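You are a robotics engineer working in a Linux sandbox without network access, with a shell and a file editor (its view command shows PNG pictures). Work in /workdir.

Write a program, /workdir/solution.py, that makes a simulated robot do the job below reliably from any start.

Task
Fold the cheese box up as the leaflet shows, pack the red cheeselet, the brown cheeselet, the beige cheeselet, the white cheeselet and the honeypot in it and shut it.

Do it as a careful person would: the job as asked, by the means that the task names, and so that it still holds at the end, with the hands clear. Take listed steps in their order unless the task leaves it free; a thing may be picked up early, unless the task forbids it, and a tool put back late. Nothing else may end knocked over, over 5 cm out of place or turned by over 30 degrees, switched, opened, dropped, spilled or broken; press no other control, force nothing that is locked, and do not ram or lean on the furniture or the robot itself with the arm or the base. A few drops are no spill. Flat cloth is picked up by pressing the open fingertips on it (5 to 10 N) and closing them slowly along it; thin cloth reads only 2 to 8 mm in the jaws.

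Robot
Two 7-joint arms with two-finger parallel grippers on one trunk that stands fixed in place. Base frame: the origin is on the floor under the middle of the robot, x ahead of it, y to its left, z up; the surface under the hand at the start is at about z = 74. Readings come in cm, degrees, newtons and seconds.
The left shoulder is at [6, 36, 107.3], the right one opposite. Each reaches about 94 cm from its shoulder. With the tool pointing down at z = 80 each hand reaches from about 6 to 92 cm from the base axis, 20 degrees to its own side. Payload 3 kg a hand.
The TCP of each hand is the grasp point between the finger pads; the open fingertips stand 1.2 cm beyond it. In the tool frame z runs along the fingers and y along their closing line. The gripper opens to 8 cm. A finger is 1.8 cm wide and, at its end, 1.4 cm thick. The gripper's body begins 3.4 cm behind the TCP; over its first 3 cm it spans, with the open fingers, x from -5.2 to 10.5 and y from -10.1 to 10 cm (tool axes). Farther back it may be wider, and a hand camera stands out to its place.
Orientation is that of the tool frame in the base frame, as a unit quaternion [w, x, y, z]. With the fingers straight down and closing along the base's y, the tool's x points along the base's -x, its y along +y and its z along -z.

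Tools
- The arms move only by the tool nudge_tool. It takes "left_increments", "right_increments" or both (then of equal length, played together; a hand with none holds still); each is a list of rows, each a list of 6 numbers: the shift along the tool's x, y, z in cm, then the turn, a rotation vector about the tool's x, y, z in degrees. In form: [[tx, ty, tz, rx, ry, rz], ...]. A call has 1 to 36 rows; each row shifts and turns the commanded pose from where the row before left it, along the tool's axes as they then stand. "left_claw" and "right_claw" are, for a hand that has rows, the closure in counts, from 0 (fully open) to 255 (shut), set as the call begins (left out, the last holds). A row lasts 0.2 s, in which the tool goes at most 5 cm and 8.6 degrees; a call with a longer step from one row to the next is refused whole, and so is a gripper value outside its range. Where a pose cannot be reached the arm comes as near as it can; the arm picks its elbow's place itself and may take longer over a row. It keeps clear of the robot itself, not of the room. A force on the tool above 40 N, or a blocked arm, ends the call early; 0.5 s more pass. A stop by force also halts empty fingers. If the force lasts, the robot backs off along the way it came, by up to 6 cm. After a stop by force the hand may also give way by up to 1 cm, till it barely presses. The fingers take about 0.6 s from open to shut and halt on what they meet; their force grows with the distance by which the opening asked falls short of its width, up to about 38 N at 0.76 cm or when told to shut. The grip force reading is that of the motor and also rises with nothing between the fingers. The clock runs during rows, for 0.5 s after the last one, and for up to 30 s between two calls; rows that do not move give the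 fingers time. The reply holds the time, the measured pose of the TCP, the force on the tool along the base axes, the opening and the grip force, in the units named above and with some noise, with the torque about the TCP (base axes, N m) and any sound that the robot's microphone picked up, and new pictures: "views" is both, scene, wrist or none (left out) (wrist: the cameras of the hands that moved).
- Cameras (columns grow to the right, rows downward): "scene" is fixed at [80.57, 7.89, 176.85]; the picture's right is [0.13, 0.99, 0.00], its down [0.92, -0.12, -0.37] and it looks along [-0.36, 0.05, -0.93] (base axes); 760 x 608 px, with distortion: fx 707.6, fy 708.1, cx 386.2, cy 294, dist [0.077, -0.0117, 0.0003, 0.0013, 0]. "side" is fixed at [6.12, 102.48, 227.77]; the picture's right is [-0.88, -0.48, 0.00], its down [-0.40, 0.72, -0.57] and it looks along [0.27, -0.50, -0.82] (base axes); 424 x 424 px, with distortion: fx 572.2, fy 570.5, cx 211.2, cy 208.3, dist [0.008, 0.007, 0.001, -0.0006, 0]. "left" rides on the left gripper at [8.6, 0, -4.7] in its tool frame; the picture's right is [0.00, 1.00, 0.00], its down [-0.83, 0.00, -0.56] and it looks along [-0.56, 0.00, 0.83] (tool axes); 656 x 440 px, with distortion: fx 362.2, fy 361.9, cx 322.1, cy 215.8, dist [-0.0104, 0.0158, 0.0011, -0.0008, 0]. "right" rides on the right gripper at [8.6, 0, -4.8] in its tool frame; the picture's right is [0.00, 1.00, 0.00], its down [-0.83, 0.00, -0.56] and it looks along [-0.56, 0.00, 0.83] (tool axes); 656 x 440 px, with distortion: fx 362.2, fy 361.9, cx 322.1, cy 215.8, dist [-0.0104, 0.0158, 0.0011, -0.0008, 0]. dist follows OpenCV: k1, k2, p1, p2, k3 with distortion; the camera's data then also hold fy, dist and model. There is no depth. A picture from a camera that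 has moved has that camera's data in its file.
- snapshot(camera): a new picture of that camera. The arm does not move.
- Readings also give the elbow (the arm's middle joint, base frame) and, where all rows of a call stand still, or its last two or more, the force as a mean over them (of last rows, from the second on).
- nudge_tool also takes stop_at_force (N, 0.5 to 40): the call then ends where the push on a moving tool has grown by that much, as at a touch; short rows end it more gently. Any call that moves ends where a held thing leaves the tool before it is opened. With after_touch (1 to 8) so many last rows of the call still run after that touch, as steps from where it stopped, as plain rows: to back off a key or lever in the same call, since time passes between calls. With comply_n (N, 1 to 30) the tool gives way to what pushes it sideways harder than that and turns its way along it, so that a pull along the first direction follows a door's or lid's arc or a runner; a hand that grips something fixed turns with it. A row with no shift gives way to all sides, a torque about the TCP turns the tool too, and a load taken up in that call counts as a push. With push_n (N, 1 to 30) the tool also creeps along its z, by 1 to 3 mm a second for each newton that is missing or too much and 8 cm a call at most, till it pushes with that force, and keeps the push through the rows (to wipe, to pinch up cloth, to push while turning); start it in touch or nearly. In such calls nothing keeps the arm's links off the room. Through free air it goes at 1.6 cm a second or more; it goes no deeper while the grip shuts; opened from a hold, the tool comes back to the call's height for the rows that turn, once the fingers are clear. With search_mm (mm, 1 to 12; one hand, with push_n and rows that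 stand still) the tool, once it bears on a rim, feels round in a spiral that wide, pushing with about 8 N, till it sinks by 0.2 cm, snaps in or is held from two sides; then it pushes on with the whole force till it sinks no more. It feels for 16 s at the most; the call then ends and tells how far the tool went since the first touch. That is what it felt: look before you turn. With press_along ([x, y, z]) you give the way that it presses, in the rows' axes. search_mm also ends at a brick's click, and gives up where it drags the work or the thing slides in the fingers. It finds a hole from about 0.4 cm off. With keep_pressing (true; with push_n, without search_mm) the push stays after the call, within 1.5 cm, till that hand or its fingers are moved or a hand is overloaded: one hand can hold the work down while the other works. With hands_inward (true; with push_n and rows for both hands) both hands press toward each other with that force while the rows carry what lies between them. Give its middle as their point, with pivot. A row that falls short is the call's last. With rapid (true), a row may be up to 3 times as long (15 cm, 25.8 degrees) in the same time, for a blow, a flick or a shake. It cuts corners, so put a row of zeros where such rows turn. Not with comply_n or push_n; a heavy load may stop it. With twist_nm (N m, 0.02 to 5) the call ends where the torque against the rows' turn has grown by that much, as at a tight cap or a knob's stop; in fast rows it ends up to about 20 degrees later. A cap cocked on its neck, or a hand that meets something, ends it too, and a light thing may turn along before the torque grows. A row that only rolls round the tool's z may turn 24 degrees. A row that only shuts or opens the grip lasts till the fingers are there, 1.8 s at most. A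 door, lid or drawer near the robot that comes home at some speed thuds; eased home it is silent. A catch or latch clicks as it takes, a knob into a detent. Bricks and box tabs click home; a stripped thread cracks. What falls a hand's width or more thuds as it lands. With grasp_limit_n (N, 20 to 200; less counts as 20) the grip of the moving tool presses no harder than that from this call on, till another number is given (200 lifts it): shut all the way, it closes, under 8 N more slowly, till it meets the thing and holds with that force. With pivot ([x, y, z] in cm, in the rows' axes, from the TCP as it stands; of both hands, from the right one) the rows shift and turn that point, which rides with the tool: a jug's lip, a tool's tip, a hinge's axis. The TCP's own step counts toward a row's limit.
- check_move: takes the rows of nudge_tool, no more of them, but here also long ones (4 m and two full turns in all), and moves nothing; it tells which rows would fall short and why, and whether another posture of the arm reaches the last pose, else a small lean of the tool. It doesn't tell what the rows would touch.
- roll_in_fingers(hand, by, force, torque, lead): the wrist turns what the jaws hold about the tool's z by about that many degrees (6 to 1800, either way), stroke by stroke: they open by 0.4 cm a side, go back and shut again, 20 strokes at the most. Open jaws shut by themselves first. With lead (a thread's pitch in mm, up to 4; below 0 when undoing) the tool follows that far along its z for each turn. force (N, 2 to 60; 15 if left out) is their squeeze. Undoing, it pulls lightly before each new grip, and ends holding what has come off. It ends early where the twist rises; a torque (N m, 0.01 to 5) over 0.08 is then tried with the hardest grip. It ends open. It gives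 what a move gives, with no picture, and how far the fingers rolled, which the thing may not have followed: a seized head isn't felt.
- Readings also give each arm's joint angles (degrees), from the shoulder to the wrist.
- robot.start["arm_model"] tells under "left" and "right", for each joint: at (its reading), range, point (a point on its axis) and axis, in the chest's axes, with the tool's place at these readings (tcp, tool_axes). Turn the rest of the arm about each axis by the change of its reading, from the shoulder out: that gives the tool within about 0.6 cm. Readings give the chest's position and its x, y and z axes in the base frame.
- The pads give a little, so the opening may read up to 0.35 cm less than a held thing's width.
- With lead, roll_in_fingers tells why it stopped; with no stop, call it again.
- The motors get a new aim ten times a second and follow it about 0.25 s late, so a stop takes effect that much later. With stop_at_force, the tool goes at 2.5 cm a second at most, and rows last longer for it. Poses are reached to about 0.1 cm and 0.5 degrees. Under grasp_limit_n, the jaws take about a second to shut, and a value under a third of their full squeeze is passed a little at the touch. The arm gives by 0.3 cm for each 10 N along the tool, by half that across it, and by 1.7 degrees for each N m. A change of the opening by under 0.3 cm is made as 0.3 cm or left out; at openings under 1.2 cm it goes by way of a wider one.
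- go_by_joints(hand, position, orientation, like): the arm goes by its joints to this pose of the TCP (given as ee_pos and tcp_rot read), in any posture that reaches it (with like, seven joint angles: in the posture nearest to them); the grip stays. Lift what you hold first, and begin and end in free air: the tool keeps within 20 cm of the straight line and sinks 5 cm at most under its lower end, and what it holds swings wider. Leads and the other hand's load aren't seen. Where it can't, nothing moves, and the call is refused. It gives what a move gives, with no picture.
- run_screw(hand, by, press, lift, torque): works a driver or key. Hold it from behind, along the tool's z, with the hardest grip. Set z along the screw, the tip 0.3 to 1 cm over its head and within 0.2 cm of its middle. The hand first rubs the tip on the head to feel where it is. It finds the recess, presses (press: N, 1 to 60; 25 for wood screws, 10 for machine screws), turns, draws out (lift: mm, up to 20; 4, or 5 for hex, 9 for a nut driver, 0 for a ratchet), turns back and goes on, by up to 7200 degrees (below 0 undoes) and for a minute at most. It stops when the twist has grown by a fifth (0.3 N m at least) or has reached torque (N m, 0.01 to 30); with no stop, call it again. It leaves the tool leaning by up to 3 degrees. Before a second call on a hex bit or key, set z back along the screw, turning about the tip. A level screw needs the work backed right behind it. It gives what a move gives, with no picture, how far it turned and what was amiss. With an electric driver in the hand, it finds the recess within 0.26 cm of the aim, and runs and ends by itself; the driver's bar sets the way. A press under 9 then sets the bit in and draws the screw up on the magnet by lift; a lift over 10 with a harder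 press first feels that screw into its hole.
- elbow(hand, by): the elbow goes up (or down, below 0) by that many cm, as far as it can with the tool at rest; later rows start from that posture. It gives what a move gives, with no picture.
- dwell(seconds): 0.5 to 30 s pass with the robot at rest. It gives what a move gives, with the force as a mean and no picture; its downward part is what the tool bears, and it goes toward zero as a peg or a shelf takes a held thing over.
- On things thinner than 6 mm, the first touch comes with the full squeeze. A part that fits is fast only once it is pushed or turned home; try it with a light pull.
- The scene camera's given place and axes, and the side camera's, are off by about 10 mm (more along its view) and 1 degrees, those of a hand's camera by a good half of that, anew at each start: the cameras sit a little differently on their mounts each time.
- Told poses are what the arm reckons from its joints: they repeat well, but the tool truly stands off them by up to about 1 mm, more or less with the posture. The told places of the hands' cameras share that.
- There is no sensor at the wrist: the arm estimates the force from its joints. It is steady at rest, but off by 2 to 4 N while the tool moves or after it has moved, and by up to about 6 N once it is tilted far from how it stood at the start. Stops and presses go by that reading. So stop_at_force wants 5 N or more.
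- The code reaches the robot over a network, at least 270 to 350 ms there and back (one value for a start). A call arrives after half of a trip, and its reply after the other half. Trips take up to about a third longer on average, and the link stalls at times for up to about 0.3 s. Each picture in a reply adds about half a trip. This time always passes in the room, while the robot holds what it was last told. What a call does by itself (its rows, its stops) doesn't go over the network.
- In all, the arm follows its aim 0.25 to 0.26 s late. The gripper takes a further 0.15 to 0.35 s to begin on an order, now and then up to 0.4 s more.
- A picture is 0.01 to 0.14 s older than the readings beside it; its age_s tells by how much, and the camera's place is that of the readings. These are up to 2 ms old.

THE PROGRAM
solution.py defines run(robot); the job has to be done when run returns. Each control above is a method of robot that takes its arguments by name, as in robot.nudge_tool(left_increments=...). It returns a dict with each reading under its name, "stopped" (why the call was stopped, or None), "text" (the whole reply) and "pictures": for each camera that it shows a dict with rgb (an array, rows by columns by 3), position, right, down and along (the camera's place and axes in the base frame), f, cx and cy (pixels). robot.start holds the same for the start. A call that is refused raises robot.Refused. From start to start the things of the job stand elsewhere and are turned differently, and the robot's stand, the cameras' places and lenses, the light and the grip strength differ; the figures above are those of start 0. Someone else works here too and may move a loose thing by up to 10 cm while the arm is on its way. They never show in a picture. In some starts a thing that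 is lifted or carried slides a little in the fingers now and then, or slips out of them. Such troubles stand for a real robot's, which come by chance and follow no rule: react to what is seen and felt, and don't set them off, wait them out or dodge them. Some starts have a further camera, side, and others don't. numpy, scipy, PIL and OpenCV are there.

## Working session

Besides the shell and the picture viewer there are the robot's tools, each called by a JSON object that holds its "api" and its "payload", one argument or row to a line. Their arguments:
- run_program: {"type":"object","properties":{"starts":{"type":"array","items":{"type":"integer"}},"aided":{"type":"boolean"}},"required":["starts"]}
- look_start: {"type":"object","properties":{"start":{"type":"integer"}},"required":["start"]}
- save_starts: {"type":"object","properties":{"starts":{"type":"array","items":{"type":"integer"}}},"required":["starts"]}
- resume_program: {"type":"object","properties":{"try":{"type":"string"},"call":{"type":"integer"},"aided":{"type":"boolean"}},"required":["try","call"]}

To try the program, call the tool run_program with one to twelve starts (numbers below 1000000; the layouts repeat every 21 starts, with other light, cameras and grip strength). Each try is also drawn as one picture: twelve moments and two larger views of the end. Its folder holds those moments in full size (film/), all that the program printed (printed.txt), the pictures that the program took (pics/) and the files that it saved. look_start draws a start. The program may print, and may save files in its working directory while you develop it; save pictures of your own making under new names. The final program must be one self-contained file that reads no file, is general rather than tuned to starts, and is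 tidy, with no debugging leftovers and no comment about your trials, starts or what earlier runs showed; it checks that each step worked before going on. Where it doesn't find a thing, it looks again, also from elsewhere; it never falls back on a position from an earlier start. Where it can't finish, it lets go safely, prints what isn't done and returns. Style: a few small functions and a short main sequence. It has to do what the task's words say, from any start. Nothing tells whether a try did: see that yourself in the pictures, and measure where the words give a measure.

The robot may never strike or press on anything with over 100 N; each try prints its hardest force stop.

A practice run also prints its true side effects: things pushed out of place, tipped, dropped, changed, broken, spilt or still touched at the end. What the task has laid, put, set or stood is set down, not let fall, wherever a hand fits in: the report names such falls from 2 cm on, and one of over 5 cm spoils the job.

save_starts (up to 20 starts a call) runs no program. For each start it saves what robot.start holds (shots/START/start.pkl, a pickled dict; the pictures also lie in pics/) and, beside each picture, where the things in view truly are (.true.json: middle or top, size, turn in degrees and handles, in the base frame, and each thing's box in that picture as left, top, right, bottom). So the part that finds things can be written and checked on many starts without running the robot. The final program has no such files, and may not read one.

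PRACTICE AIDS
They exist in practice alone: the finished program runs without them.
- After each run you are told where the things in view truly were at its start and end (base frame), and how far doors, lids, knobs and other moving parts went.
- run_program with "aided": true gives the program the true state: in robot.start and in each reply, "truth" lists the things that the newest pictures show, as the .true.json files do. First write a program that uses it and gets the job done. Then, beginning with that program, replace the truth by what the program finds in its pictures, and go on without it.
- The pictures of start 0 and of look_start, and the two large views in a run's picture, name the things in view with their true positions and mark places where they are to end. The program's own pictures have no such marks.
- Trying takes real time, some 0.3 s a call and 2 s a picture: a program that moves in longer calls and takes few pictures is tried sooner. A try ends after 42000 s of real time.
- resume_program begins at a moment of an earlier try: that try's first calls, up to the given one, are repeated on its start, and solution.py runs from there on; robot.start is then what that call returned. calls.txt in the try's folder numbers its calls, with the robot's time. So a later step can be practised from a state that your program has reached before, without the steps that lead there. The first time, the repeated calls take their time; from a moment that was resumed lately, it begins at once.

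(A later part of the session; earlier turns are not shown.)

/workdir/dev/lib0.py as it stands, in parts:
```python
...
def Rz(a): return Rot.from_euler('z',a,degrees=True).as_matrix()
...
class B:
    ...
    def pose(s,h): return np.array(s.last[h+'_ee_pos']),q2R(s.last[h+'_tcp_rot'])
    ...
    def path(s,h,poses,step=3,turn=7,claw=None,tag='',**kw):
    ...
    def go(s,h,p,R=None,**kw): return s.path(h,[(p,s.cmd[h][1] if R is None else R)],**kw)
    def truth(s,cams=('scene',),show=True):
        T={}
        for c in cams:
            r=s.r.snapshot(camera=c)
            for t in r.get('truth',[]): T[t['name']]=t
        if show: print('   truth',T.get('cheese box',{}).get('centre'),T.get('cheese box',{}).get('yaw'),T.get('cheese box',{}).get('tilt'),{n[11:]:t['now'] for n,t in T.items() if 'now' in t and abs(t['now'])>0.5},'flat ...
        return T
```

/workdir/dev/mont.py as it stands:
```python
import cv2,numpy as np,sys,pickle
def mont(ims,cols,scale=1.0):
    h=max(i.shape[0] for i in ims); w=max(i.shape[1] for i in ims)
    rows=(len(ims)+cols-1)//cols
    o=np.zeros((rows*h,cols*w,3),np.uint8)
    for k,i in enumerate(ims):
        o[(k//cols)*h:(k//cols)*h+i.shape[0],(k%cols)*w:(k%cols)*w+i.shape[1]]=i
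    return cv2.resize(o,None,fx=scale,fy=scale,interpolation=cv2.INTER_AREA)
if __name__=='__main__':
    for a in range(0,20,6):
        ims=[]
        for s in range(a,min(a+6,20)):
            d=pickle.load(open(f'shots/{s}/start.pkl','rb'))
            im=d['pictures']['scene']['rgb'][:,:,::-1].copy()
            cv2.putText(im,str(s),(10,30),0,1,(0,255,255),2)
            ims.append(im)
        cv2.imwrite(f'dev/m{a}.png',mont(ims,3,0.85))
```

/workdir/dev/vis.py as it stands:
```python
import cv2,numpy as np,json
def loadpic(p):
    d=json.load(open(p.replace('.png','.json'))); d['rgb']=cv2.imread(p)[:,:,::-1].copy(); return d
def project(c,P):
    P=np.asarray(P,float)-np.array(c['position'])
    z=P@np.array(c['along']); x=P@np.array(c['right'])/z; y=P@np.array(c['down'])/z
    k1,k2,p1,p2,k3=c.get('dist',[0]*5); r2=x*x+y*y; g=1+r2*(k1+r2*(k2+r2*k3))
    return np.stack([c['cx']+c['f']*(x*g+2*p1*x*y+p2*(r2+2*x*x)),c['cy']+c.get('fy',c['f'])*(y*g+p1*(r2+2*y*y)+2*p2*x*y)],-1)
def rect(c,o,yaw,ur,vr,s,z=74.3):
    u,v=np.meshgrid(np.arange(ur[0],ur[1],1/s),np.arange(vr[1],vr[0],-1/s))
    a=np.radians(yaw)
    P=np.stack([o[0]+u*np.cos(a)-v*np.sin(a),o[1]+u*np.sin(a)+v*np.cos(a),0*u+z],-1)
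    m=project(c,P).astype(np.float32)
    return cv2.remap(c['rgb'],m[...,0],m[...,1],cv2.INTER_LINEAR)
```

{"api": "run_program", "payload": {
  "starts": [15],
  "aided": true
}}

```text
start 15: the program ran to its end; ended at 34 s after 19 calls; force stops 0; side effects: pw box is still touched; picture: runs/006_start15/film.png
truly, at the start (base frame, cm): cheese box middle [51.5, 5.8, 74.1], turned 3.0 degrees; red cheeselet middle [44.6, 47.6, 75.2], turned 106.0 degrees; cheese box inside top [51.5, 6.0, 74.3], turned 3.0 degrees; brown cheeselet middle [63.6, 48.2, 75.2], turned 24.0 degrees; beige cheeselet middle [75.3, 31.6, 75.2], turned 150.0 degrees; white cheeselet middle [60.9, -23.9, 75.2], turned -144.0 degrees; honeypot middle [79.2, -22.6, 75.5], turned 165.0 degrees; cheese box wall top middle [52.1, -8.6, 74.1], turned to -0.0 degrees (shut 90.0, open 0.0); cheese box front wall middle [52.0, -5.8, 74.1], turned to -0.0 degrees (shut 90.0, open 0.0); cheese box inner wall middle [52.2, -11.3, 74.1], turned to 0.0 degrees (shut 90.0, open 0.0); cheese box left front ear middle [40.9, -6.4, 74.1], turned to -0.0 degrees (shut 90.0, open 0.0); cheese box left lid wing middle [40.4, 28.4, 74.1], turned to 0.0 degrees (shut 90.0, open 0.0); cheese box left side middle [40.4, 5.3, 74.1], turned to 0.0 degrees (shut 90.0, open 0.0); cheese box right front ear middle [63.1, -5.4, 74.1], turned to -0.0 degrees (shut 90.0, open 0.0); cheese box lid middle [50.5, 28.5, 74.1], turned to 0.0 degrees (shut 90.0, open 0.0); cheese box lid flap middle [50.0, 39.1, 74.1], turned to 0.0 degrees (shut 90.0, open 0.0)
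truly, at the end (base frame, cm): cheese box middle [51.5, 5.7, 74.1], turned 2.0 degrees; red cheeselet middle [44.6, 47.6, 75.2], turned 106.0 degrees; cheese box inside top [51.5, 5.9, 74.3], turned 2.0 degrees; brown cheeselet middle [63.6, 48.2, 75.2], turned 24.0 degrees; beige cheeselet middle [75.3, 31.6, 75.2], turned 150.0 degrees; white cheeselet middle [60.9, -23.9, 75.2], turned -144.0 degrees; honeypot middle [79.2, -22.6, 75.5], turned 165.0 degrees; cheese box back wall middle [51.1, 17.3, 74.1], turned to 0.0 degrees (shut 90.0, open 0.0); cheese box right side middle [62.6, 6.1, 74.2], turned to 1.0 degrees (shut 90.0, open 0.0); cheese box right front ear middle [63.0, -5.7, 74.2], turned to 0.0 degrees (shut 90.0, open 0.0); cheese box left back ear middle [40.0, 16.9, 74.2], turned to 0.0 degrees (shut 90.0, open 0.0); cheese box left side middle [40.4, 5.3, 74.2], turned to 0.0 degrees (shut 90.0, open 0.0); cheese box right back ear middle [62.2, 17.6, 74.2], turned to 0.0 degrees (shut 90.0, open 0.0); cheese box lid middle [50.8, 28.4, 74.2], turned to -0.0 degrees (shut 90.0, open 0.0); cheese box front wall middle [51.9, -5.9, 74.2], turned to -0.0 degrees (shut 90.0, open 0.0); cheese box left lid wing middle [40.6, 28.4, 74.2], turned to 0.0 degrees (shut 90.0, open 0.0)
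truly, parts that move: cheese box wall top turns from 90 (shut) to 0 (open) degrees: -0 at the start, -0 to -0 on the way, -0 at the end; cheese box front wall turns from 90 (shut) to 0 (open) degrees: -0 at the start, -0 to -0 on the way, -0 at the end; cheese box inner wall turns from 90 (shut) to 0 (open) degrees: 0 at the start, 0 to 0 on the way, 0 at the end; cheese box left front ear turns from 90 (shut) to 0 (open) degrees: -0 at the start, -0 to -0 on the way, -0 at the end; cheese box left lid wing turns from 90 (shut) to 0 (open) degrees: 0 at the start, 0 to 0 on the way, 0 at the end; cheese box left side turns from 90 (shut) to 0 (open) degrees: 0 at the start, 0 to 0 on the way, 0 at the end; cheese box right front ear turns from 90 (shut) to 0 (open) degrees: -0 at the start, -0 to -0 on the way, 0 at the end; cheese box lid turns from 90 (shut) to 0 (open) degrees: 0 at the start, 0 to 0 on the way, -0 at the end
 right t 3.5 p [69.   -5.44 94.12] err [-0.03 -0.02  0.12] rot 0.1 F [-0.3, 0.1, -0.1] gap 0.0 
 left t 7.0 p [49.23 12.7  93.93] err [ 0.05 -0.   -0.07] rot 0.4 F [-0.5, 1.7, 0.9] gap 8.0 
 left t 9.0 p [49.23 12.7  76.45] err [ 0.05 -0.   -0.05] rot 0.5 F [-0.5, 0.2, 1.1] gap 8.0 
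touch left t 11.6 p [49.26 12.68 75.49] err [ 0.08 -0.02  0.99] rot 0.4 F [-0.2, 1.0, 1.1] gap 8.0 stopped in row 9 (left hand): the force on the tool changed by as much as was asked; the commanded pose now lies on the row's line, as far along as the tool got
[49.28, 12.67, 75.47] [-7.4, 5.2, 23.8]
 right t 16.1 p [68.15  0.63 76.52] err [-0.11  0.08  0.02] rot 0.2 F [-0.3, -0.2, 0.7] gap 0.0 
hover right t 17.1 p [67.71  0.54 75.26] err [-0.05  0.01 -0.02] rot 0.2 F [0.4, -0.4, 0.2] gap 0.0 
edge right t 21.5 p [66.62  0.44 75.33] err [ 0.86 -0.    0.05] rot 0.2 F [2.7, 1.0, -0.8] gap 0.0 stopped in row 18 (right hand): the force on the tool changed by as much as was asked; the commanded pose now lies on the row's line, as far along as the tool got
[14.86 -6.04  1.33]
preload right t 22.6 p [66.6   0.46 75.28] err [ 0.18 -0.01  0.  ] rot 0.0 F [4.9, 0.9, -1.1] gap 0.0 
lift right t 24.4 p [66.5   0.42 75.95] err [ 0.15 -0.05 -0.13] rot 0.2 F [6.5, -2.3, -2.3] gap 0.0 
   truth [51.5, 5.7, 74.1] 2.0 0 {'right side': 8.8} flat: 8
lift right t 26.8 p [66.31  0.37 76.65] err [ 0.17 -0.09 -0.21] rot 0.3 F [6.7, -2.4, -3.5] gap 0.0 
   truth [51.5, 5.7, 74.1] 2.0 0 {'right side': 16.1} flat: 8
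lift right t 29.2 p [65.81  0.53 77.57] err [ 0.01  0.09 -0.02] rot 0.1 F [-0.2, -0.6, 0.2] gap 0.0 
   truth [51.5, 5.7, 74.1] 2.0 0 {'right side': 1.0} flat: 8
lift right t 31.6 p [65.34  0.48 78.21] err [-0.    0.06 -0.03] rot 0.1 F [0.5, 0.9, 1.1] gap 0.0 
   truth [51.5, 5.7, 74.1] 2.0 0 {'right side': 1.0} flat: 8
 right t 33.3 p [68.32  0.47 78.21] err [-0.02  0.05 -0.03] rot 0.2 F [-0.2, 0.5, -0.7] gap 0.0 
   truth [51.5, 5.7, 74.1] 2.0 0 {'right side': 1.0} flat: 8
```

```bash
cd /workdir; cat dev/lib0.py - > solution.py <<'E'
def run(robot):
    b=B(robot)
    O=np.array([51.5,5.8,74.0]); Rb=Rz(2.5)
    W=lambda u,v,z: O+Rb@[u,v,z]
    RL=Rb@Rz(-90)@D; RR=Rb@Rz(90)@D
    b.go('right',W(17,-12,20),RR,claw=255)
    b.go('left',W(-2,7,20),RL,claw=0)
    b.go('left',W(-2,7,2.5))
    r=b.go('left',W(-2,7,0.5),step=.15,stop_at_force=6,tag='touch')
    b.last=robot.nudge_tool(left_increments=[[0]*6]*6,push_n=25,keep_pressing=True); print(b.last['left_ee_pos'],b.last['left_ft_force'])
    b.go('right',W(16.5,-6,2.5))
    b.go('right',W(15.5,-6,1.24),tag='hover')
    L=14.85-1.4-8.65-0.35
    arc=lambda a,L: W(8.65+L*np.cos(np.radians(a))+1.4,-6,1.24+L*np.sin(np.radians(a)))
    b.go('right',arc(0,L),step=.2,tag='preload')
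    for a0 in (0,15,30):
        b.path('right',[(arc(a,L),RR) for a in np.arange(a0+3,a0+16,3)],tag='lift')
        b.truth(['right'])
    b.go('right',b.cmd['right'][0]+[3,0,0])
    T=b.truth(['right'])
    for x in (3,1.5,0,-1.5,-3,-4):
        b.go('right',W(16,-6,2),step=2,tag='back')
        z=1.4 if x>2 else 2.0 if x>1 else 3.0 if x>-1 else 4.0
        b.path('right',[(W(8.65+1.4+max(x,0.3),-6,z),RR)]+([(W(8.65+1.4+0.3,-6,z+.5),RR),(W(8.65+1.4+x,-6,z+.5-(0.8 if x<-3.5 else 0)),RR)] if x<0 else []),step=.5)
        b.truth(['right'])
        b.path('right',[(W(11,-6,b.cmd['right'][0][2]-74),RR),(W(16,-6,4),RR)],step=1)
        b.truth(['right'])
    robot.dwell(seconds=20)
    b.truth(['right','scene'])
E
```

```text
(no output)
```

{"api": "run_program", "payload": {
  "starts": [15],
  "aided": true
}}

```text
start 15: the program ran to its end; ended at 103 s after 49 calls; force stops 1, the hardest at 40 N; side effects: none; picture: runs/007_start15/film.png
truly, at the start (base frame, cm): cheese box middle [51.5, 5.8, 74.1], turned 3.0 degrees; red cheeselet middle [44.6, 47.6, 75.2], turned 106.0 degrees; cheese box inside top [51.5, 6.0, 74.3], turned 3.0 degrees; brown cheeselet middle [63.6, 48.2, 75.2], turned 24.0 degrees; beige cheeselet middle [75.3, 31.6, 75.2], turned 150.0 degrees; white cheeselet middle [60.9, -23.9, 75.2], turned -144.0 degrees; honeypot middle [79.2, -22.6, 75.5], turned 165.0 degrees; cheese box wall top middle [52.1, -8.6, 74.1], turned to -0.0 degrees (shut 90.0, open 0.0); cheese box front wall middle [52.0, -5.8, 74.1], turned to -0.0 degrees (shut 90.0, open 0.0); cheese box inner wall middle [52.2, -11.3, 74.1], turned to 0.0 degrees (shut 90.0, open 0.0); cheese box left front ear middle [40.9, -6.4, 74.1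], turned to -0.0 degrees (shut 90.0, open 0.0); cheese box left lid wing middle [40.4, 28.4, 74.1], turned to 0.0 degrees (shut 90.0, open 0.0); cheese box left side middle [40.4, 5.3, 74.1], turned to 0.0 degrees (shut 90.0, open 0.0); cheese box right front ear middle [63.1, -5.4, 74.1], turned to -0.0 degrees (shut 90.0, open 0.0); cheese box lid middle [50.5, 28.5, 74.1], turned to 0.0 degrees (shut 90.0, open 0.0); cheese box lid flap middle [50.0, 39.1, 74.1], turned to 0.0 degrees (shut 90.0, open 0.0)
truly, at the end (base frame, cm): cheese box middle [48.6, 6.8, 74.2], turned -7.0 degrees; red cheeselet middle [44.6, 47.6, 75.2], turned 106.0 degrees; cheese box inside top [48.6, 6.9, 74.3], turned -7.0 degrees; brown cheeselet middle [63.6, 48.2, 75.2], turned 24.0 degrees; beige cheeselet middle [75.3, 31.6, 75.2], turned 150.0 degrees; white cheeselet middle [60.9, -23.9, 75.2], turned -144.0 degrees; honeypot middle [79.2, -22.6, 75.5], turned 165.0 degrees; cheese box back wall middle [49.9, 18.3, 74.1], turned to -0.0 degrees (shut 90.0, open 0.0); cheese box right side middle [59.5, 5.5, 74.8], turned to 16.5 degrees (shut 90.0, open 0.0); cheese box right front ear middle [58.2, -6.2, 74.8], turned to 0.0 degrees (shut 90.0, open 0.0); cheese box right back ear middle [60.8, 17.0, 74.8], turned to -0.0 degrees (shut 90.0, open 0.0); cheese box left back ear middle [38.9, 19.5, 74.2], turned to 0.2 degrees (shut 90.0, open 0.0); cheese box left side middle [37.5, 8.0, 74.2], turned to 0.6 degrees (shut 90.0, open 0.0); cheese box lid middle [51.2, 29.3, 74.1], turned to 0.0 degrees (shut 90.0, open 0.0); cheese box front wall middle [47.2, -4.8, 74.2], turned to 0.5 degrees (shut 90.0, open 0.0); cheese box right lid wing middle [61.3, 28.5, 74.2], turned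 to 0.0 degrees (shut 90.0, open 0.0)
truly, parts that move: cheese box wall top turns from 90 (shut) to 0 (open) degrees: -0 at the start, -0 to -0 on the way, -0 at the end; cheese box front wall turns from 90 (shut) to 0 (open) degrees: -0 at the start, -0 to 0.6 on the way, 0.5 at the end; cheese box inner wall turns from 90 (shut) to 0 (open) degrees: 0 at the start, 0 to 0 on the way, -0 at the end; cheese box left front ear turns from 90 (shut) to 0 (open) degrees: -0 at the start, -0 to -0 on the way, -0 at the end; cheese box left lid wing turns from 90 (shut) to 0 (open) degrees: 0 at the start, 0 to 0 on the way, 0 at the end; cheese box left side turns from 90 (shut) to 0 (open) degrees: 0 at the start, 0 to 0.6 on the way, 0.6 at the end; cheese box right front ear turns from 90 (shut) to 0 (open) degrees: -0 at the start, -0 to -0 on the way, 0 at the end; cheese box lid turns from 90 (shut) to 0 (open) degrees: 0 at the start, 0 to 0 on the way, 0 at the end
); the commanded pose is now the measured one
   truth [49.2, 6.6, 74.1] -5.0 0 {'right side': 17.0, 'left side': 0.6, 'front wall': 0.6} flat: 6
back right t 36.0 p [67.81  0.58 76.06] err [0.06 0.08 0.06] rot 0.1 F [1.0, 0.0, -0.3] gap 0.0 
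 right t 38.8 p [63.41  0.33 76.03] err [0.11 0.02 0.03] rot 0.3 F [1.1, 0.2, 0.4] gap 0.0 
   truth [49.1, 6.6, 74.2] -5.0 0 {'right side': 17.0, 'left side': 0.6, 'front wall': 0.6} flat: 6
 right t 41.6 p [67.82  0.48 78.04] err [ 0.07 -0.02  0.04] rot 0.3 F [-0.4, -0.2, -0.5] gap 0.0 
   truth [48.8, 6.7, 74.2] -6.0 0 {'right side': 16.7, 'left side': 0.6} flat: 7
back right t 43.4 p [67.82  0.52 76.06] err [0.07 0.02 0.06] rot 0.3 F [-1.2, -0.1, 0.5] gap 0.0 
 right t 46.8 p [62.2   0.3  77.04] err [0.1  0.04 0.04] rot 0.3 F [-0.2, -0.2, -0.8] gap 0.0 
   truth [48.5, 6.8, 74.2] -7.0 0 {'right side': 16.5, 'left side': 0.6} flat: 7
 right t 49.5 p [67.85  0.53 78.  ] err [0.1  0.03 0.  ] rot 0.3 F [0.3, -0.5, -0.7] gap 0.0 
   truth [48.5, 6.8, 74.2] -7.0 0 {'right side': 16.5, 'left side': 0.6} flat: 7
back right t 51.4 p [67.84  0.52 75.96] err [ 0.09  0.02 -0.04] rot 0.3 F [-0.2, -0.7, 1.2] gap 0.0 
 right t 55.8 p [60.42  0.2  78.56] err [0.12 0.02 0.06] rot 0.3 F [0.6, -0.5, -0.1] gap 0.0 
   truth [48.5, 6.8, 74.2] -7.0 0 {'right side': 16.5, 'left side': 0.6} flat: 7
 right t 59.0 p [67.8   0.5  78.05] err [ 0.05 -0.    0.05] rot 0.3 F [-0.4, -0.2, 0.2] gap 0.0 
   truth [48.5, 6.8, 74.2] -7.0 0 {'right side': 16.5, 'left side': 0.6} flat: 7
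back right t 60.8 p [67.81  0.49 76.09] err [ 0.06 -0.01  0.09] rot 0.3 F [-0.5, 0.4, 0.4] gap 0.0 
 right t 65.8 p [58.86  0.13 78.63] err [0.05 0.02 0.13] rot 0.3 F [-0.4, -1.0, -1.4] gap 0.0 
   truth [48.6, 6.7, 74.2] -7.0 0 {'right side': 16.5, 'left side': 0.6} flat: 7
 right t 69.2 p [67.8   0.5  78.11] err [ 0.05 -0.    0.11] rot 0.3 F [0.8, 0.5, 0.1] gap 0.0 
   truth [48.6, 6.8, 74.2] -7.0 0 {'right side': 16.5, 'left side': 0.6} flat: 7
back right t 71.0 p [67.89  0.5  76.19] err [ 0.14 -0.    0.19] rot 0.3 F [0.3, 0.6, 0.7] gap 0.0 
 right t 76.5 p [57.89  0.1  77.86] err [0.08 0.03 0.16] rot 0.3 F [0.8, 0.1, -0.5] gap 0.0 
   truth [48.6, 6.8, 74.2] -7.0 0 {'right side': 16.5, 'left side': 0.6} flat: 7
 right t 80.2 p [67.8   0.48 78.15] err [ 0.05 -0.02  0.15] rot 0.3 F [-0.6, 0.4, 0.1] gap 0.0 
   truth [48.6, 6.8, 74.2] -7.0 0 {'right side': 16.5, 'left side': 0.6} flat: 7
   truth [48.6, 6.8, 74.2] -7.0 0 {'right side': 16.5, 'left side': 0.6} flat: 7
```

```bash
cd /workdir; head -22 runs/007_start15/printed.txt | cut -c1-260; ls runs/007_start15/pics | grep png | head -12
```

```text
 right t 3.5 p [69.02 -5.41 94.08] err [0.01 0.04 0.08] rot 0.5 F [-0.1, 0.1, -0.3] gap 0.0 
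 left t 7.2 p [49.23 12.73 93.94] err [ 0.03  0.02 -0.06] rot 0.1 F [0.3, 1.0, 0.7] gap 8.0 
 left t 9.3 p [49.26 12.68 76.41] err [ 0.06 -0.03 -0.09] rot 0.2 F [-0.5, 1.4, 1.3] gap 8.0 
touch left t 12.3 p [49.25 12.7  75.49] err [ 0.05 -0.01  0.99] rot 0.2 F [0.6, 0.9, 0.1] gap 8.0 stopped in row 10 (left hand): the force on the tool changed by as much as was asked; the commanded pose now lies on the row's line, as far along as the tool got
[49.27, 12.68, 75.46] [-7.0, 5.6, 25.1]
 right t 16.6 p [68.09  0.5  76.57] err [-0.16 -0.03  0.07] rot 0.4 F [0.7, 0.2, -0.9] gap 0.0 
hover right t 17.7 p [67.11  0.49 75.31] err [-0.14  0.01  0.07] rot 0.3 F [0.1, 0.0, 0.0] gap 0.0 
preload right t 19.7 p [66.49  0.23 75.39] err [ 0.24 -0.21  0.15] rot 0.1 F [9.4, -1.9, -0.6] gap 0.0 
lift right t 21.6 p [66.29  0.17 76.37] err [ 0.19 -0.26 -0.02] rot 0.3 F [8.9, -2.0, -3.6] gap 0.0 
   truth [51.4, 5.7, 74.1] 2.0 0 {'right side': 13.0} flat: 8
lift right t 24.0 p [65.9   0.14 77.54] err [ 0.25 -0.27  0.08] rot 0.4 F [8.4, -3.0, -0.8] gap 0.0 
   truth [51.4, 5.7, 74.1] 2.0 0 {'right side': 27.1} flat: 8
lift right t 26.4 p [65.21  0.1  78.56] err [ 0.26 -0.28  0.17] rot 0.4 F [7.7, -3.8, -0.1] gap 0.0 
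   truth [51.4, 5.6, 74.1] 2.0 0 {'right side': 41.6} flat: 8
 right t 28.1 p [67.82  0.34 78.46] err [-0.13 -0.04  0.07] rot 0.4 F [-0.2, -0.1, -0.4] gap 0.0 
   truth [51.4, 5.6, 74.1] 2.0 0 {'right side': 16.9} flat: 8
back right t 29.9 p [67.6   0.46 76.03] err [-0.15 -0.04  0.03] rot 0.4 F [0.9, 0.2, 0.8] gap 0.0 
 right t 32.2 p [65.56  0.11 76.09] err [ 0.76 -0.26  0.69] rot 0.7 F [17.6, -2.0, 5.4] gap 0.0 
   truth [51.2, 5.6, 74.1] 1.0 0 {'right side': 20.5} flat: 8
 right t 34.2 p [64.1  -0.1  75.78] err [-3.65 -0.6  -2.22] rot 0.3 F [0.4, -0.6, 1.1] gap 0.0 stopped in row 4 (left hand): the force on the tool passed its limit at 40 N (the readings are from after the stop); the commanded pose is now the measured one
   truth [49.2, 6.6, 74.1] -5.0 0 {'right side': 17.0, 'left side': 0.6, 'front wall': 0.6} flat: 6
back right t 36.0 p [67.81  0.58 76.06] err [0.06 0.08 0.06] rot 0.1 F [1.0, 0.0, -0.3] gap 0.0 
000_left.png
000_right.png
000_scene.png
000_side.png
013_right.png
016_right.png
018_right.png
020_right.png
024_right.png
026_right.png
030_right.png
033_right.png
```

View /workdir/runs/007_start15/film.png

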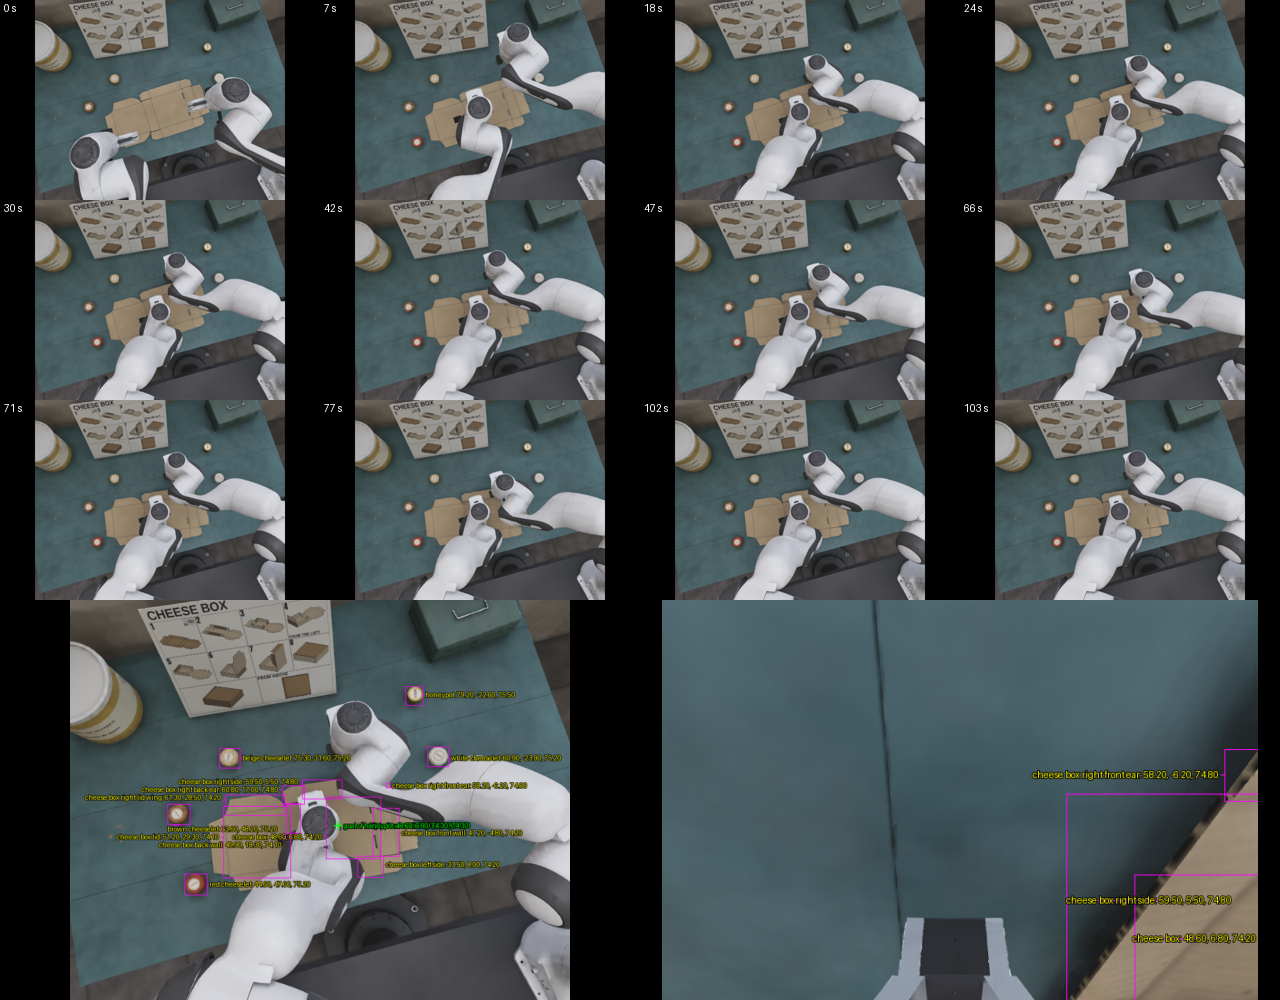

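{"api": "save_starts", "payload": {
  "starts": [21,22,23,24,25,26,27,28,29,30,31,32,33,34,35,36,37,38,39,40]
}}

```text
shots/21: start.pkl, pics/000_scene.true.json, pics/000_right.true.json, pics/000_left.true.json, pics/000_side.true.json
shots/22: start.pkl, pics/000_scene.true.json, pics/000_right.true.json, pics/000_left.true.json, pics/000_side.true.json
shots/23: start.pkl, pics/000_scene.true.json, pics/000_right.true.json, pics/000_left.true.json, pics/000_side.true.json
shots/24: start.pkl, pics/000_scene.true.json, pics/000_right.true.json, pics/000_left.true.json, pics/000_side.true.json
shots/25: start.pkl, pics/000_scene.true.json, pics/000_right.true.json, pics/000_left.true.json, pics/000_side.true.json
shots/26: start.pkl, pics/000_scene.true.json, pics/000_right.true.json, pics/000_left.true.json, pics/000_side.true.json
shots/27: start.pkl, pics/000_scene.true.json, pics/000_right.true.json, pics/000_left.true.json, pics/000_side.true.json
shots/28: start.pkl, pics/000_scene.true.json, pics/000_right.true.json, pics/000_left.true.json, pics/000_side.true.json
shots/29: start.pkl, pics/000_scene.true.json, pics/000_right.true.json, pics/000_left.true.json, pics/000_side.true.json
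shots/30: start.pkl, pics/000_scene.true.json, pics/000_right.true.json, pics/000_left.true.json, pics/000_side.true.json
shots/31: start.pkl, pics/000_scene.true.json, pics/000_right.true.json, pics/000_left.true.json, pics/000_side.true.json
shots/32: start.pkl, pics/000_scene.true.json, pics/000_right.true.json, pics/000_left.true.json, pics/000_side.true.json
shots/33: start.pkl, pics/000_scene.true.json, pics/000_right.true.json, pics/000_left.true.json, pics/000_side.true.json
shots/34: start.pkl, pics/000_scene.true.json, pics/000_right.true.json, pics/000_left.true.json, pics/000_side.true.json
shots/35: start.pkl, pics/000_scene.true.json, pics/000_right.true.json, pics/000_left.true.json, pics/000_side.true.json
shots/36: start.pkl, pics/000_scene.true.json, pics/000_right.true.json, pics/000_left.true.json, pics/000_side.true.json
shots/37: start.pkl, pics/000_scene.true.json, pics/000_right.true.json, pics/000_left.true.json, pics/000_side.true.json
shots/38: start.pkl, pics/000_scene.true.json, pics/000_right.true.json, pics/000_left.true.json, pics/000_side.true.json
shots/39: start.pkl, pics/000_scene.true.json, pics/000_right.true.json, pics/000_left.true.json, pics/000_side.true.json
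shots/40: start.pkl, pics/000_scene.true.json, pics/000_right.true.json, pics/000_left.true.json, pics/000_side.true.json
```

```bash
cd /workdir; python3 - <<'E'
import sys; sys.path.insert(0,'dev')
from mont import *
from vis import *
ims=[]
for s in range(20):
    d=pickle.load(open(f'shots/{s}/start.pkl','rb'))
    sc=2.4
    im=rect(d['pictures']['scene'],(0,0),-90,(-80,80),(10,125),sc,74)[:,:,::-1].copy()
    for x in range(20,121,20): cv2.line(im,(0,int((125-x)*sc)),(im.shape[1],int((125-x)*sc)),(0,255,255) if x==80 else (200,200,200),1)
    for y in range(-60,61,30): cv2.line(im,(int((80-y)*sc),0),(int((80-y)*sc),im.shape[0]),(200,200,200),1)
    cv2.putText(im,str(s),(5,25),0,.9,(0,255,255),2)
    ims.append(im)
cv2.imwrite('dev/a.png',mont(ims,5))
E
```

```text
(no output)
```

View /workdir/dev/a.png

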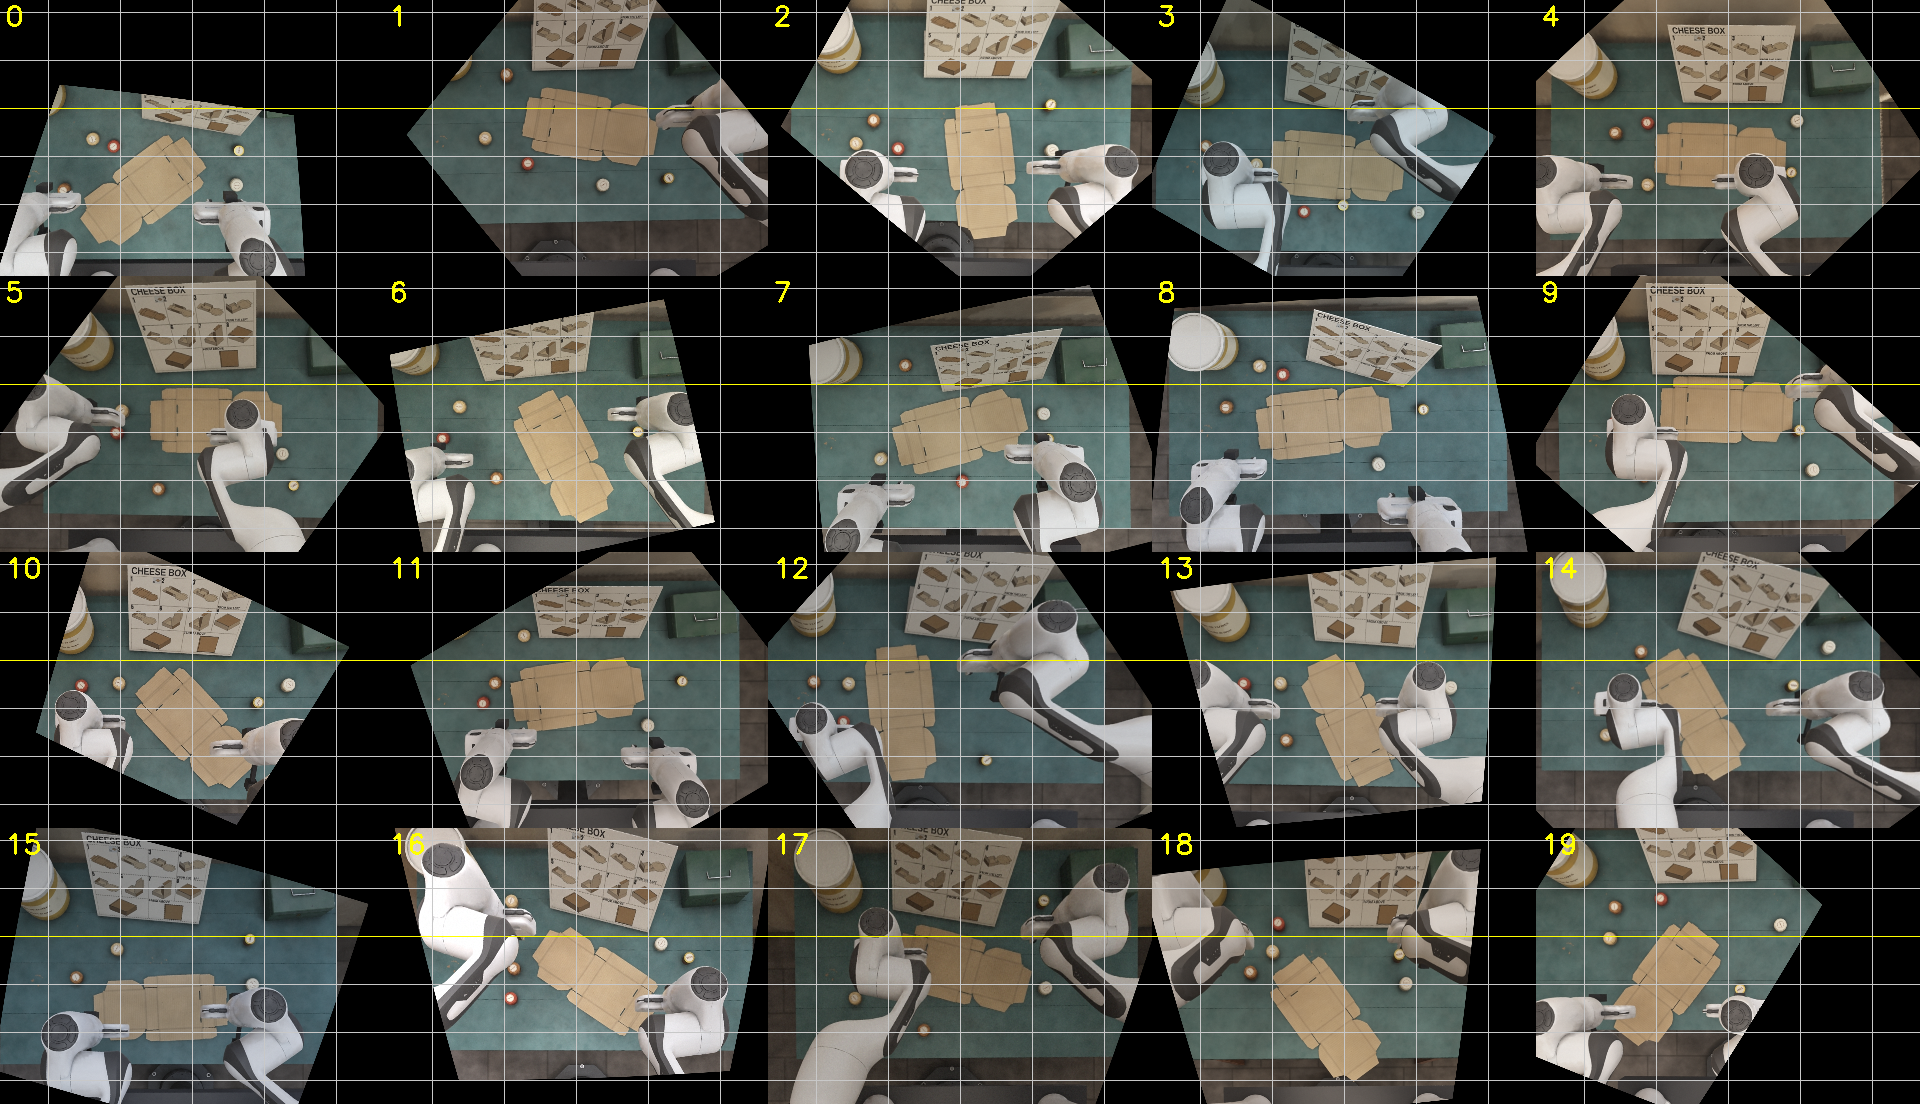

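```bash
cd /workdir
cat dev/lib0.py - > solution.py <<'E'
def run(robot):
    b=B(robot)
    def still(h):
        b.last=robot.dwell(seconds=1); print('      dwell err',b.pose(h)[0]-b.cmd[h][0],Rot.from_matrix(b.pose(h)[1]@b.cmd[h][1].T).as_rotvec()*57.3)
    b.go('left',[50,40,95],D)
    b.go('right',[55,-10,85],Rz(90)@D); still('right')
    for d in ([5,0,0],[-5,0,0],[0,0,-5],[0,0,5],[.05,0,0],[.05,0,0],[.05,0,0],[-.05,0,0],[-.05,0,0],[-.05,0,0],[-.1,0,0],[0,0,-.05],[0,0,-.05],[0,0,-.05]):
        b.go('right',b.cmd['right'][0]+d,tag=str(d))
        if np.abs(d).max()>1: still('right')
    b.go('left',[50,9,85],D)
    for R in (Rz(90)@D,D):
        b.go('right',[52,-20,85],R)
        rows=b.rows('right',[([52,0,85],R)],1,7); b.cmd['right']=(np.array([52,-20,85.]),R)
        print(robot.check_move(right_increments=rows))
E
```

```text
(no output)
```

{"api": "run_program", "payload": {
  "starts": [15]
}}

```text
start 15: the program ran to its end; ended at 39 s after 26 calls; force stops 0; side effects: none; picture: runs/009_start15/film.png
truly, at the start (base frame, cm): cheese box middle [51.5, 5.8, 74.1], turned 3.0 degrees; red cheeselet middle [44.6, 47.6, 75.2], turned 106.0 degrees; cheese box inside top [51.5, 6.0, 74.3], turned 3.0 degrees; brown cheeselet middle [63.6, 48.2, 75.2], turned 24.0 degrees; beige cheeselet middle [75.3, 31.6, 75.2], turned 150.0 degrees; white cheeselet middle [60.9, -23.9, 75.2], turned -144.0 degrees; honeypot middle [79.2, -22.6, 75.5], turned 165.0 degrees; cheese box wall top middle [52.1, -8.6, 74.1], turned to -0.0 degrees (shut 90.0, open 0.0); cheese box front wall middle [52.0, -5.8, 74.1], turned to -0.0 degrees (shut 90.0, open 0.0); cheese box inner wall middle [52.2, -11.3, 74.1], turned to 0.0 degrees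 (shut 90.0, open 0.0); cheese box left front ear middle [40.9, -6.4, 74.1], turned to -0.0 degrees (shut 90.0, open 0.0); cheese box left lid wing middle [40.4, 28.4, 74.1], turned to 0.0 degrees (shut 90.0, open 0.0); cheese box left side middle [40.4, 5.3, 74.1], turned to 0.0 degrees (shut 90.0, open 0.0); cheese box right front ear middle [63.1, -5.4, 74.1], turned to -0.0 degrees (shut 90.0, open 0.0); cheese box lid middle [50.5, 28.5, 74.1], turned to 0.0 degrees (shut 90.0, open 0.0); cheese box lid flap middle [50.0, 39.1, 74.1], turned to 0.0 degrees (shut 90.0, open 0.0)
truly, at the end (base frame, cm): cheese box middle [51.5, 5.8, 74.1], turned 3.0 degrees; red cheeselet middle [44.6, 47.6, 75.2], turned 106.0 degrees; cheese box inside top [51.5, 6.0, 74.3], turned 3.0 degrees; brown cheeselet middle [63.6, 48.2, 75.2], turned 24.0 degrees; beige cheeselet middle [75.3, 31.6, 75.2], turned 150.0 degrees; white cheeselet middle [60.9, -23.9, 75.2], turned -144.0 degrees; honeypot middle [79.2, -22.6, 75.5], turned 165.0 degrees; cheese box back wall middle [51.0, 17.4, 74.1], turned to -0.0 degrees (shut 90.0, open 0.0); cheese box inner wall middle [52.2, -11.3, 74.1], turned to 0.0 degrees (shut 90.0, open 0.0); cheese box left side middle [40.4, 5.3, 74.1], turned to 0.0 degrees (shut 90.0, open 0.0); cheese box wall top middle [52.1, -8.6, 74.1], turned to -0.0 degrees (shut 90.0, open 0.0); cheese box right side middle [62.6, 6.3, 74.1], turned to 0.0 degrees (shut 90.0, open 0.0); cheese box left back ear middle [39.9, 16.9, 74.1], turned to 0.0 degrees (shut 90.0, open 0.0); cheese box front wall middle [52.0, -5.8, 74.1], turned to -0.0 degrees (shut 90.0, open 0.0); cheese box right back ear middle [62.1, 17.9, 74.1], turned to 0.0 degrees (shut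 90.0, open 0.0); cheese box left front ear middle [40.9, -6.4, 74.1], turned to -0.0 degrees (shut 90.0, open 0.0)
truly, parts that move: cheese box wall top turns from 90 (shut) to 0 (open) degrees: -0 at the start, -0 to -0 on the way, -0 at the end; cheese box front wall turns from 90 (shut) to 0 (open) degrees: -0 at the start, -0 to -0 on the way, -0 at the end; cheese box inner wall turns from 90 (shut) to 0 (open) degrees: 0 at the start, 0 to 0 on the way, 0 at the end; cheese box left front ear turns from 90 (shut) to 0 (open) degrees: -0 at the start, -0 to -0 on the way, -0 at the end; cheese box left lid wing turns from 90 (shut) to 0 (open) degrees: 0 at the start, 0 to 0 on the way, 0 at the end; cheese box left side turns from 90 (shut) to 0 (open) degrees: 0 at the start, 0 to 0 on the way, 0 at the end; cheese box right front ear turns from 90 (shut) to 0 (open) degrees: -0 at the start, -0 to -0 on the way, -0 at the end; cheese box lid turns from 90 (shut) to 0 (open) degrees: 0 at the start, 0 to 0 on the way, 0 at the end
 left t 1.7 p [50.   40.08 94.96] err [ 0.    0.08 -0.04] rot 0.2 F [-1.0, -0.2, 0.1] gap 8.0 
 right t 5.2 p [55.01 -9.97 85.08] err [0.01 0.03 0.08] rot 0.2 F [0.0, -1.4, 0.1] gap 8.0 
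      dwell err [-0.02  0.    0.05] [-0.24 -0.08 -0.08]
[5, 0, 0] right t 8.2 p [59.98 -9.97 85.07] err [-0.02  0.03  0.07] rot 0.3 F [-0.2, -0.2, 0.1] gap 8.0 
      dwell err [-0.04  0.03  0.07] [-0.24 -0.08 -0.08]
[-5, 0, 0] right t 11.3 p [54.93 -9.96 85.07] err [-0.07  0.04  0.07] rot 0.2 F [-0.4, -1.3, -0.9] gap 8.0 
      dwell err [-0.05  0.02  0.07] [-0.24 -0.08 -0.08]
[0, 0, -5] right t 14.4 p [54.96 -9.95 80.04] err [-0.04  0.05  0.04] rot 0.3 F [-0.8, 0.2, 0.6] gap 8.0 
      dwell err [-0.05  0.03  0.05] [-0.24 -0.08 -0.08]
[0, 0, 5] right t 17.7 p [54.98 -9.98 85.1 ] err [-0.02  0.02  0.1 ] rot 0.3 F [0.0, 0.0, -0.1] gap 8.0 
      dwell err [-0.02  0.03  0.08] [-0.24 -0.08 -0.08]
[0.05, 0, 0] right t 20.6 p [54.98 -9.97 85.08] err [-0.07  0.03  0.08] rot 0.3 F [-0.1, 0.0, -0.4] gap 8.0 
[0.05, 0, 0] right t 21.6 p [55.07 -9.99 85.07] err [-0.03  0.01  0.07] rot 0.2 F [-0.3, 0.3, -0.6] gap 8.0 
[0.05, 0, 0] right t 22.7 p [55.07 -9.99 85.08] err [-0.08  0.01  0.08] rot 0.3 F [-0.3, 0.2, -0.5] gap 8.0 
[-0.05, 0, 0] right t 23.8 p [55.07 -9.99 85.07] err [-0.03  0.01  0.07] rot 0.3 F [-0.3, 0.2, -0.5] gap 8.0 
[-0.05, 0, 0] right t 24.9 p [55.07 -9.99 85.07] err [0.02 0.01 0.07] rot 0.3 F [-0.3, 0.2, -0.6] gap 8.0 
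[-0.05, 0, 0] right t 25.9 p [54.97 -9.96 85.09] err [-0.03  0.04  0.09] rot 0.3 F [0.0, 0.2, 0.3] gap 8.0 
[-0.1, 0, 0] right t 27.0 p [54.88 -9.94 85.07] err [-0.02  0.06  0.07] rot 0.3 F [0.3, -0.4, 0.4] gap 8.0 
[0, 0, -0.05] right t 28.1 p [ 54.84 -10.04  84.98] err [-0.06 -0.04  0.03] rot 0.3 F [0.5, -1.1, 0.2] gap 8.0 
[0, 0, -0.05] right t 29.1 p [ 54.84 -10.04  84.99] err [-0.06 -0.04  0.09] rot 0.3 F [0.6, -1.2, 0.2] gap 8.0 
[0, 0, -0.05] right t 30.2 p [ 54.86 -10.02  84.88] err [-0.04 -0.02  0.03] rot 0.3 F [0.0, -0.5, 0.5] gap 8.0 
 left t 33.3 p [50.03  9.   85.03] err [0.03 0.   0.03] rot 0.3 F [0.1, -0.4, 0.4] gap 8.0 
 right t 34.9 p [ 52.   -20.    85.02] err [0.   0.   0.02] rot 0.1 F [0.1, -0.2, -0.1] gap 8.0 
{'stopped': None, 'text': 'every row is in reach', 'every row is in reach': '', 'pictures': {}}
 right t 38.8 p [ 51.92 -19.97  85.05] err [-0.08  0.03  0.05] rot 0.2 F [0.6, -0.3, -0.7] gap 8.0 
{'stopped': None, 'text': 'every row is in reach', 'every row is in reach': '', 'pictures': {}}
```

```bash
cd /workdir; cut -c1-700 $(ls -d runs/* | tail -1)/printed.txt | head -24 | sed 's/F \[.*//'
```

```text
 left t 1.7 p [50.   40.08 94.96] err [ 0.    0.08 -0.04] rot 0.2 
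 right t 5.2 p [55.01 -9.97 85.08] err [0.01 0.03 0.08] rot 0.2 
      dwell err [-0.02  0.    0.05] [-0.24 -0.08 -0.08]
[5, 0, 0] right t 8.2 p [59.98 -9.97 85.07] err [-0.02  0.03  0.07] rot 0.3 
      dwell err [-0.04  0.03  0.07] [-0.24 -0.08 -0.08]
[-5, 0, 0] right t 11.3 p [54.93 -9.96 85.07] err [-0.07  0.04  0.07] rot 0.2 
      dwell err [-0.05  0.02  0.07] [-0.24 -0.08 -0.08]
[0, 0, -5] right t 14.4 p [54.96 -9.95 80.04] err [-0.04  0.05  0.04] rot 0.3 
      dwell err [-0.05  0.03  0.05] [-0.24 -0.08 -0.08]
[0, 0, 5] right t 17.7 p [54.98 -9.98 85.1 ] err [-0.02  0.02  0.1 ] rot 0.3 
      dwell err [-0.02  0.03  0.08] [-0.24 -0.08 -0.08]
[0.05, 0, 0] right t 20.6 p [54.98 -9.97 85.08] err [-0.07  0.03  0.08] rot 0.3 
[0.05, 0, 0] right t 21.6 p [55.07 -9.99 85.07] err [-0.03  0.01  0.07] rot 0.2 
[0.05, 0, 0] right t 22.7 p [55.07 -9.99 85.08] err [-0.08  0.01  0.08] rot 0.3 
[-0.05, 0, 0] right t 23.8 p [55.07 -9.99 85.07] err [-0.03  0.01  0.07] rot 0.3 
[-0.05, 0, 0] right t 24.9 p [55.07 -9.99 85.07] err [0.02 0.01 0.07] rot 0.3 
[-0.05, 0, 0] right t 25.9 p [54.97 -9.96 85.09] err [-0.03  0.04  0.09] rot 0.3 
[-0.1, 0, 0] right t 27.0 p [54.88 -9.94 85.07] err [-0.02  0.06  0.07] rot 0.3 
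[0, 0, -0.05] right t 28.1 p [ 54.84 -10.04  84.98] err [-0.06 -0.04  0.03] rot 0.3 
[0, 0, -0.05] right t 29.1 p [ 54.84 -10.04  84.99] err [-0.06 -0.04  0.09] rot 0.3 
[0, 0, -0.05] right t 30.2 p [ 54.86 -10.02  84.88] err [-0.04 -0.02  0.03] rot 0.3 
 left t 33.3 p [50.03  9.   85.03] err [0.03 0.   0.03] rot 0.3 
 right t 34.9 p [ 52.   -20.    85.02] err [0.   0.   0.02] rot 0.1 
{'stopped': None, 'text': 'every row is in reach', 'every row is in reach': '', 'pictures': {}}
```

```bash
cd /workdir; ls . dev runs; python3 - <<'E'
import os
for gl in ('egl','osmesa'):
    r=os.system(f'MUJOCO_GL={gl} python3 -c "import mujoco;m=mujoco.MjModel.from_xml_string(\'<mujoco/>\');r=mujoco.Renderer(m);print(1)" 2>&1 | tail -1')
E
```

```text
.:
dev
pics
runs
shots
solution.py
start0

dev:
a.png
b.png
lib0.py
m0.png
m12.png
m18.png
m6.png
mont.py
vis.py

runs:
002_start18
003_start18
004_start15
005_start15
006_start15
007_start15
009_start15
AttributeError: 'NoneType' object has no attribute 'eglQueryString'
AttributeError: 'NoneType' object has no attribute 'glGetError'
```

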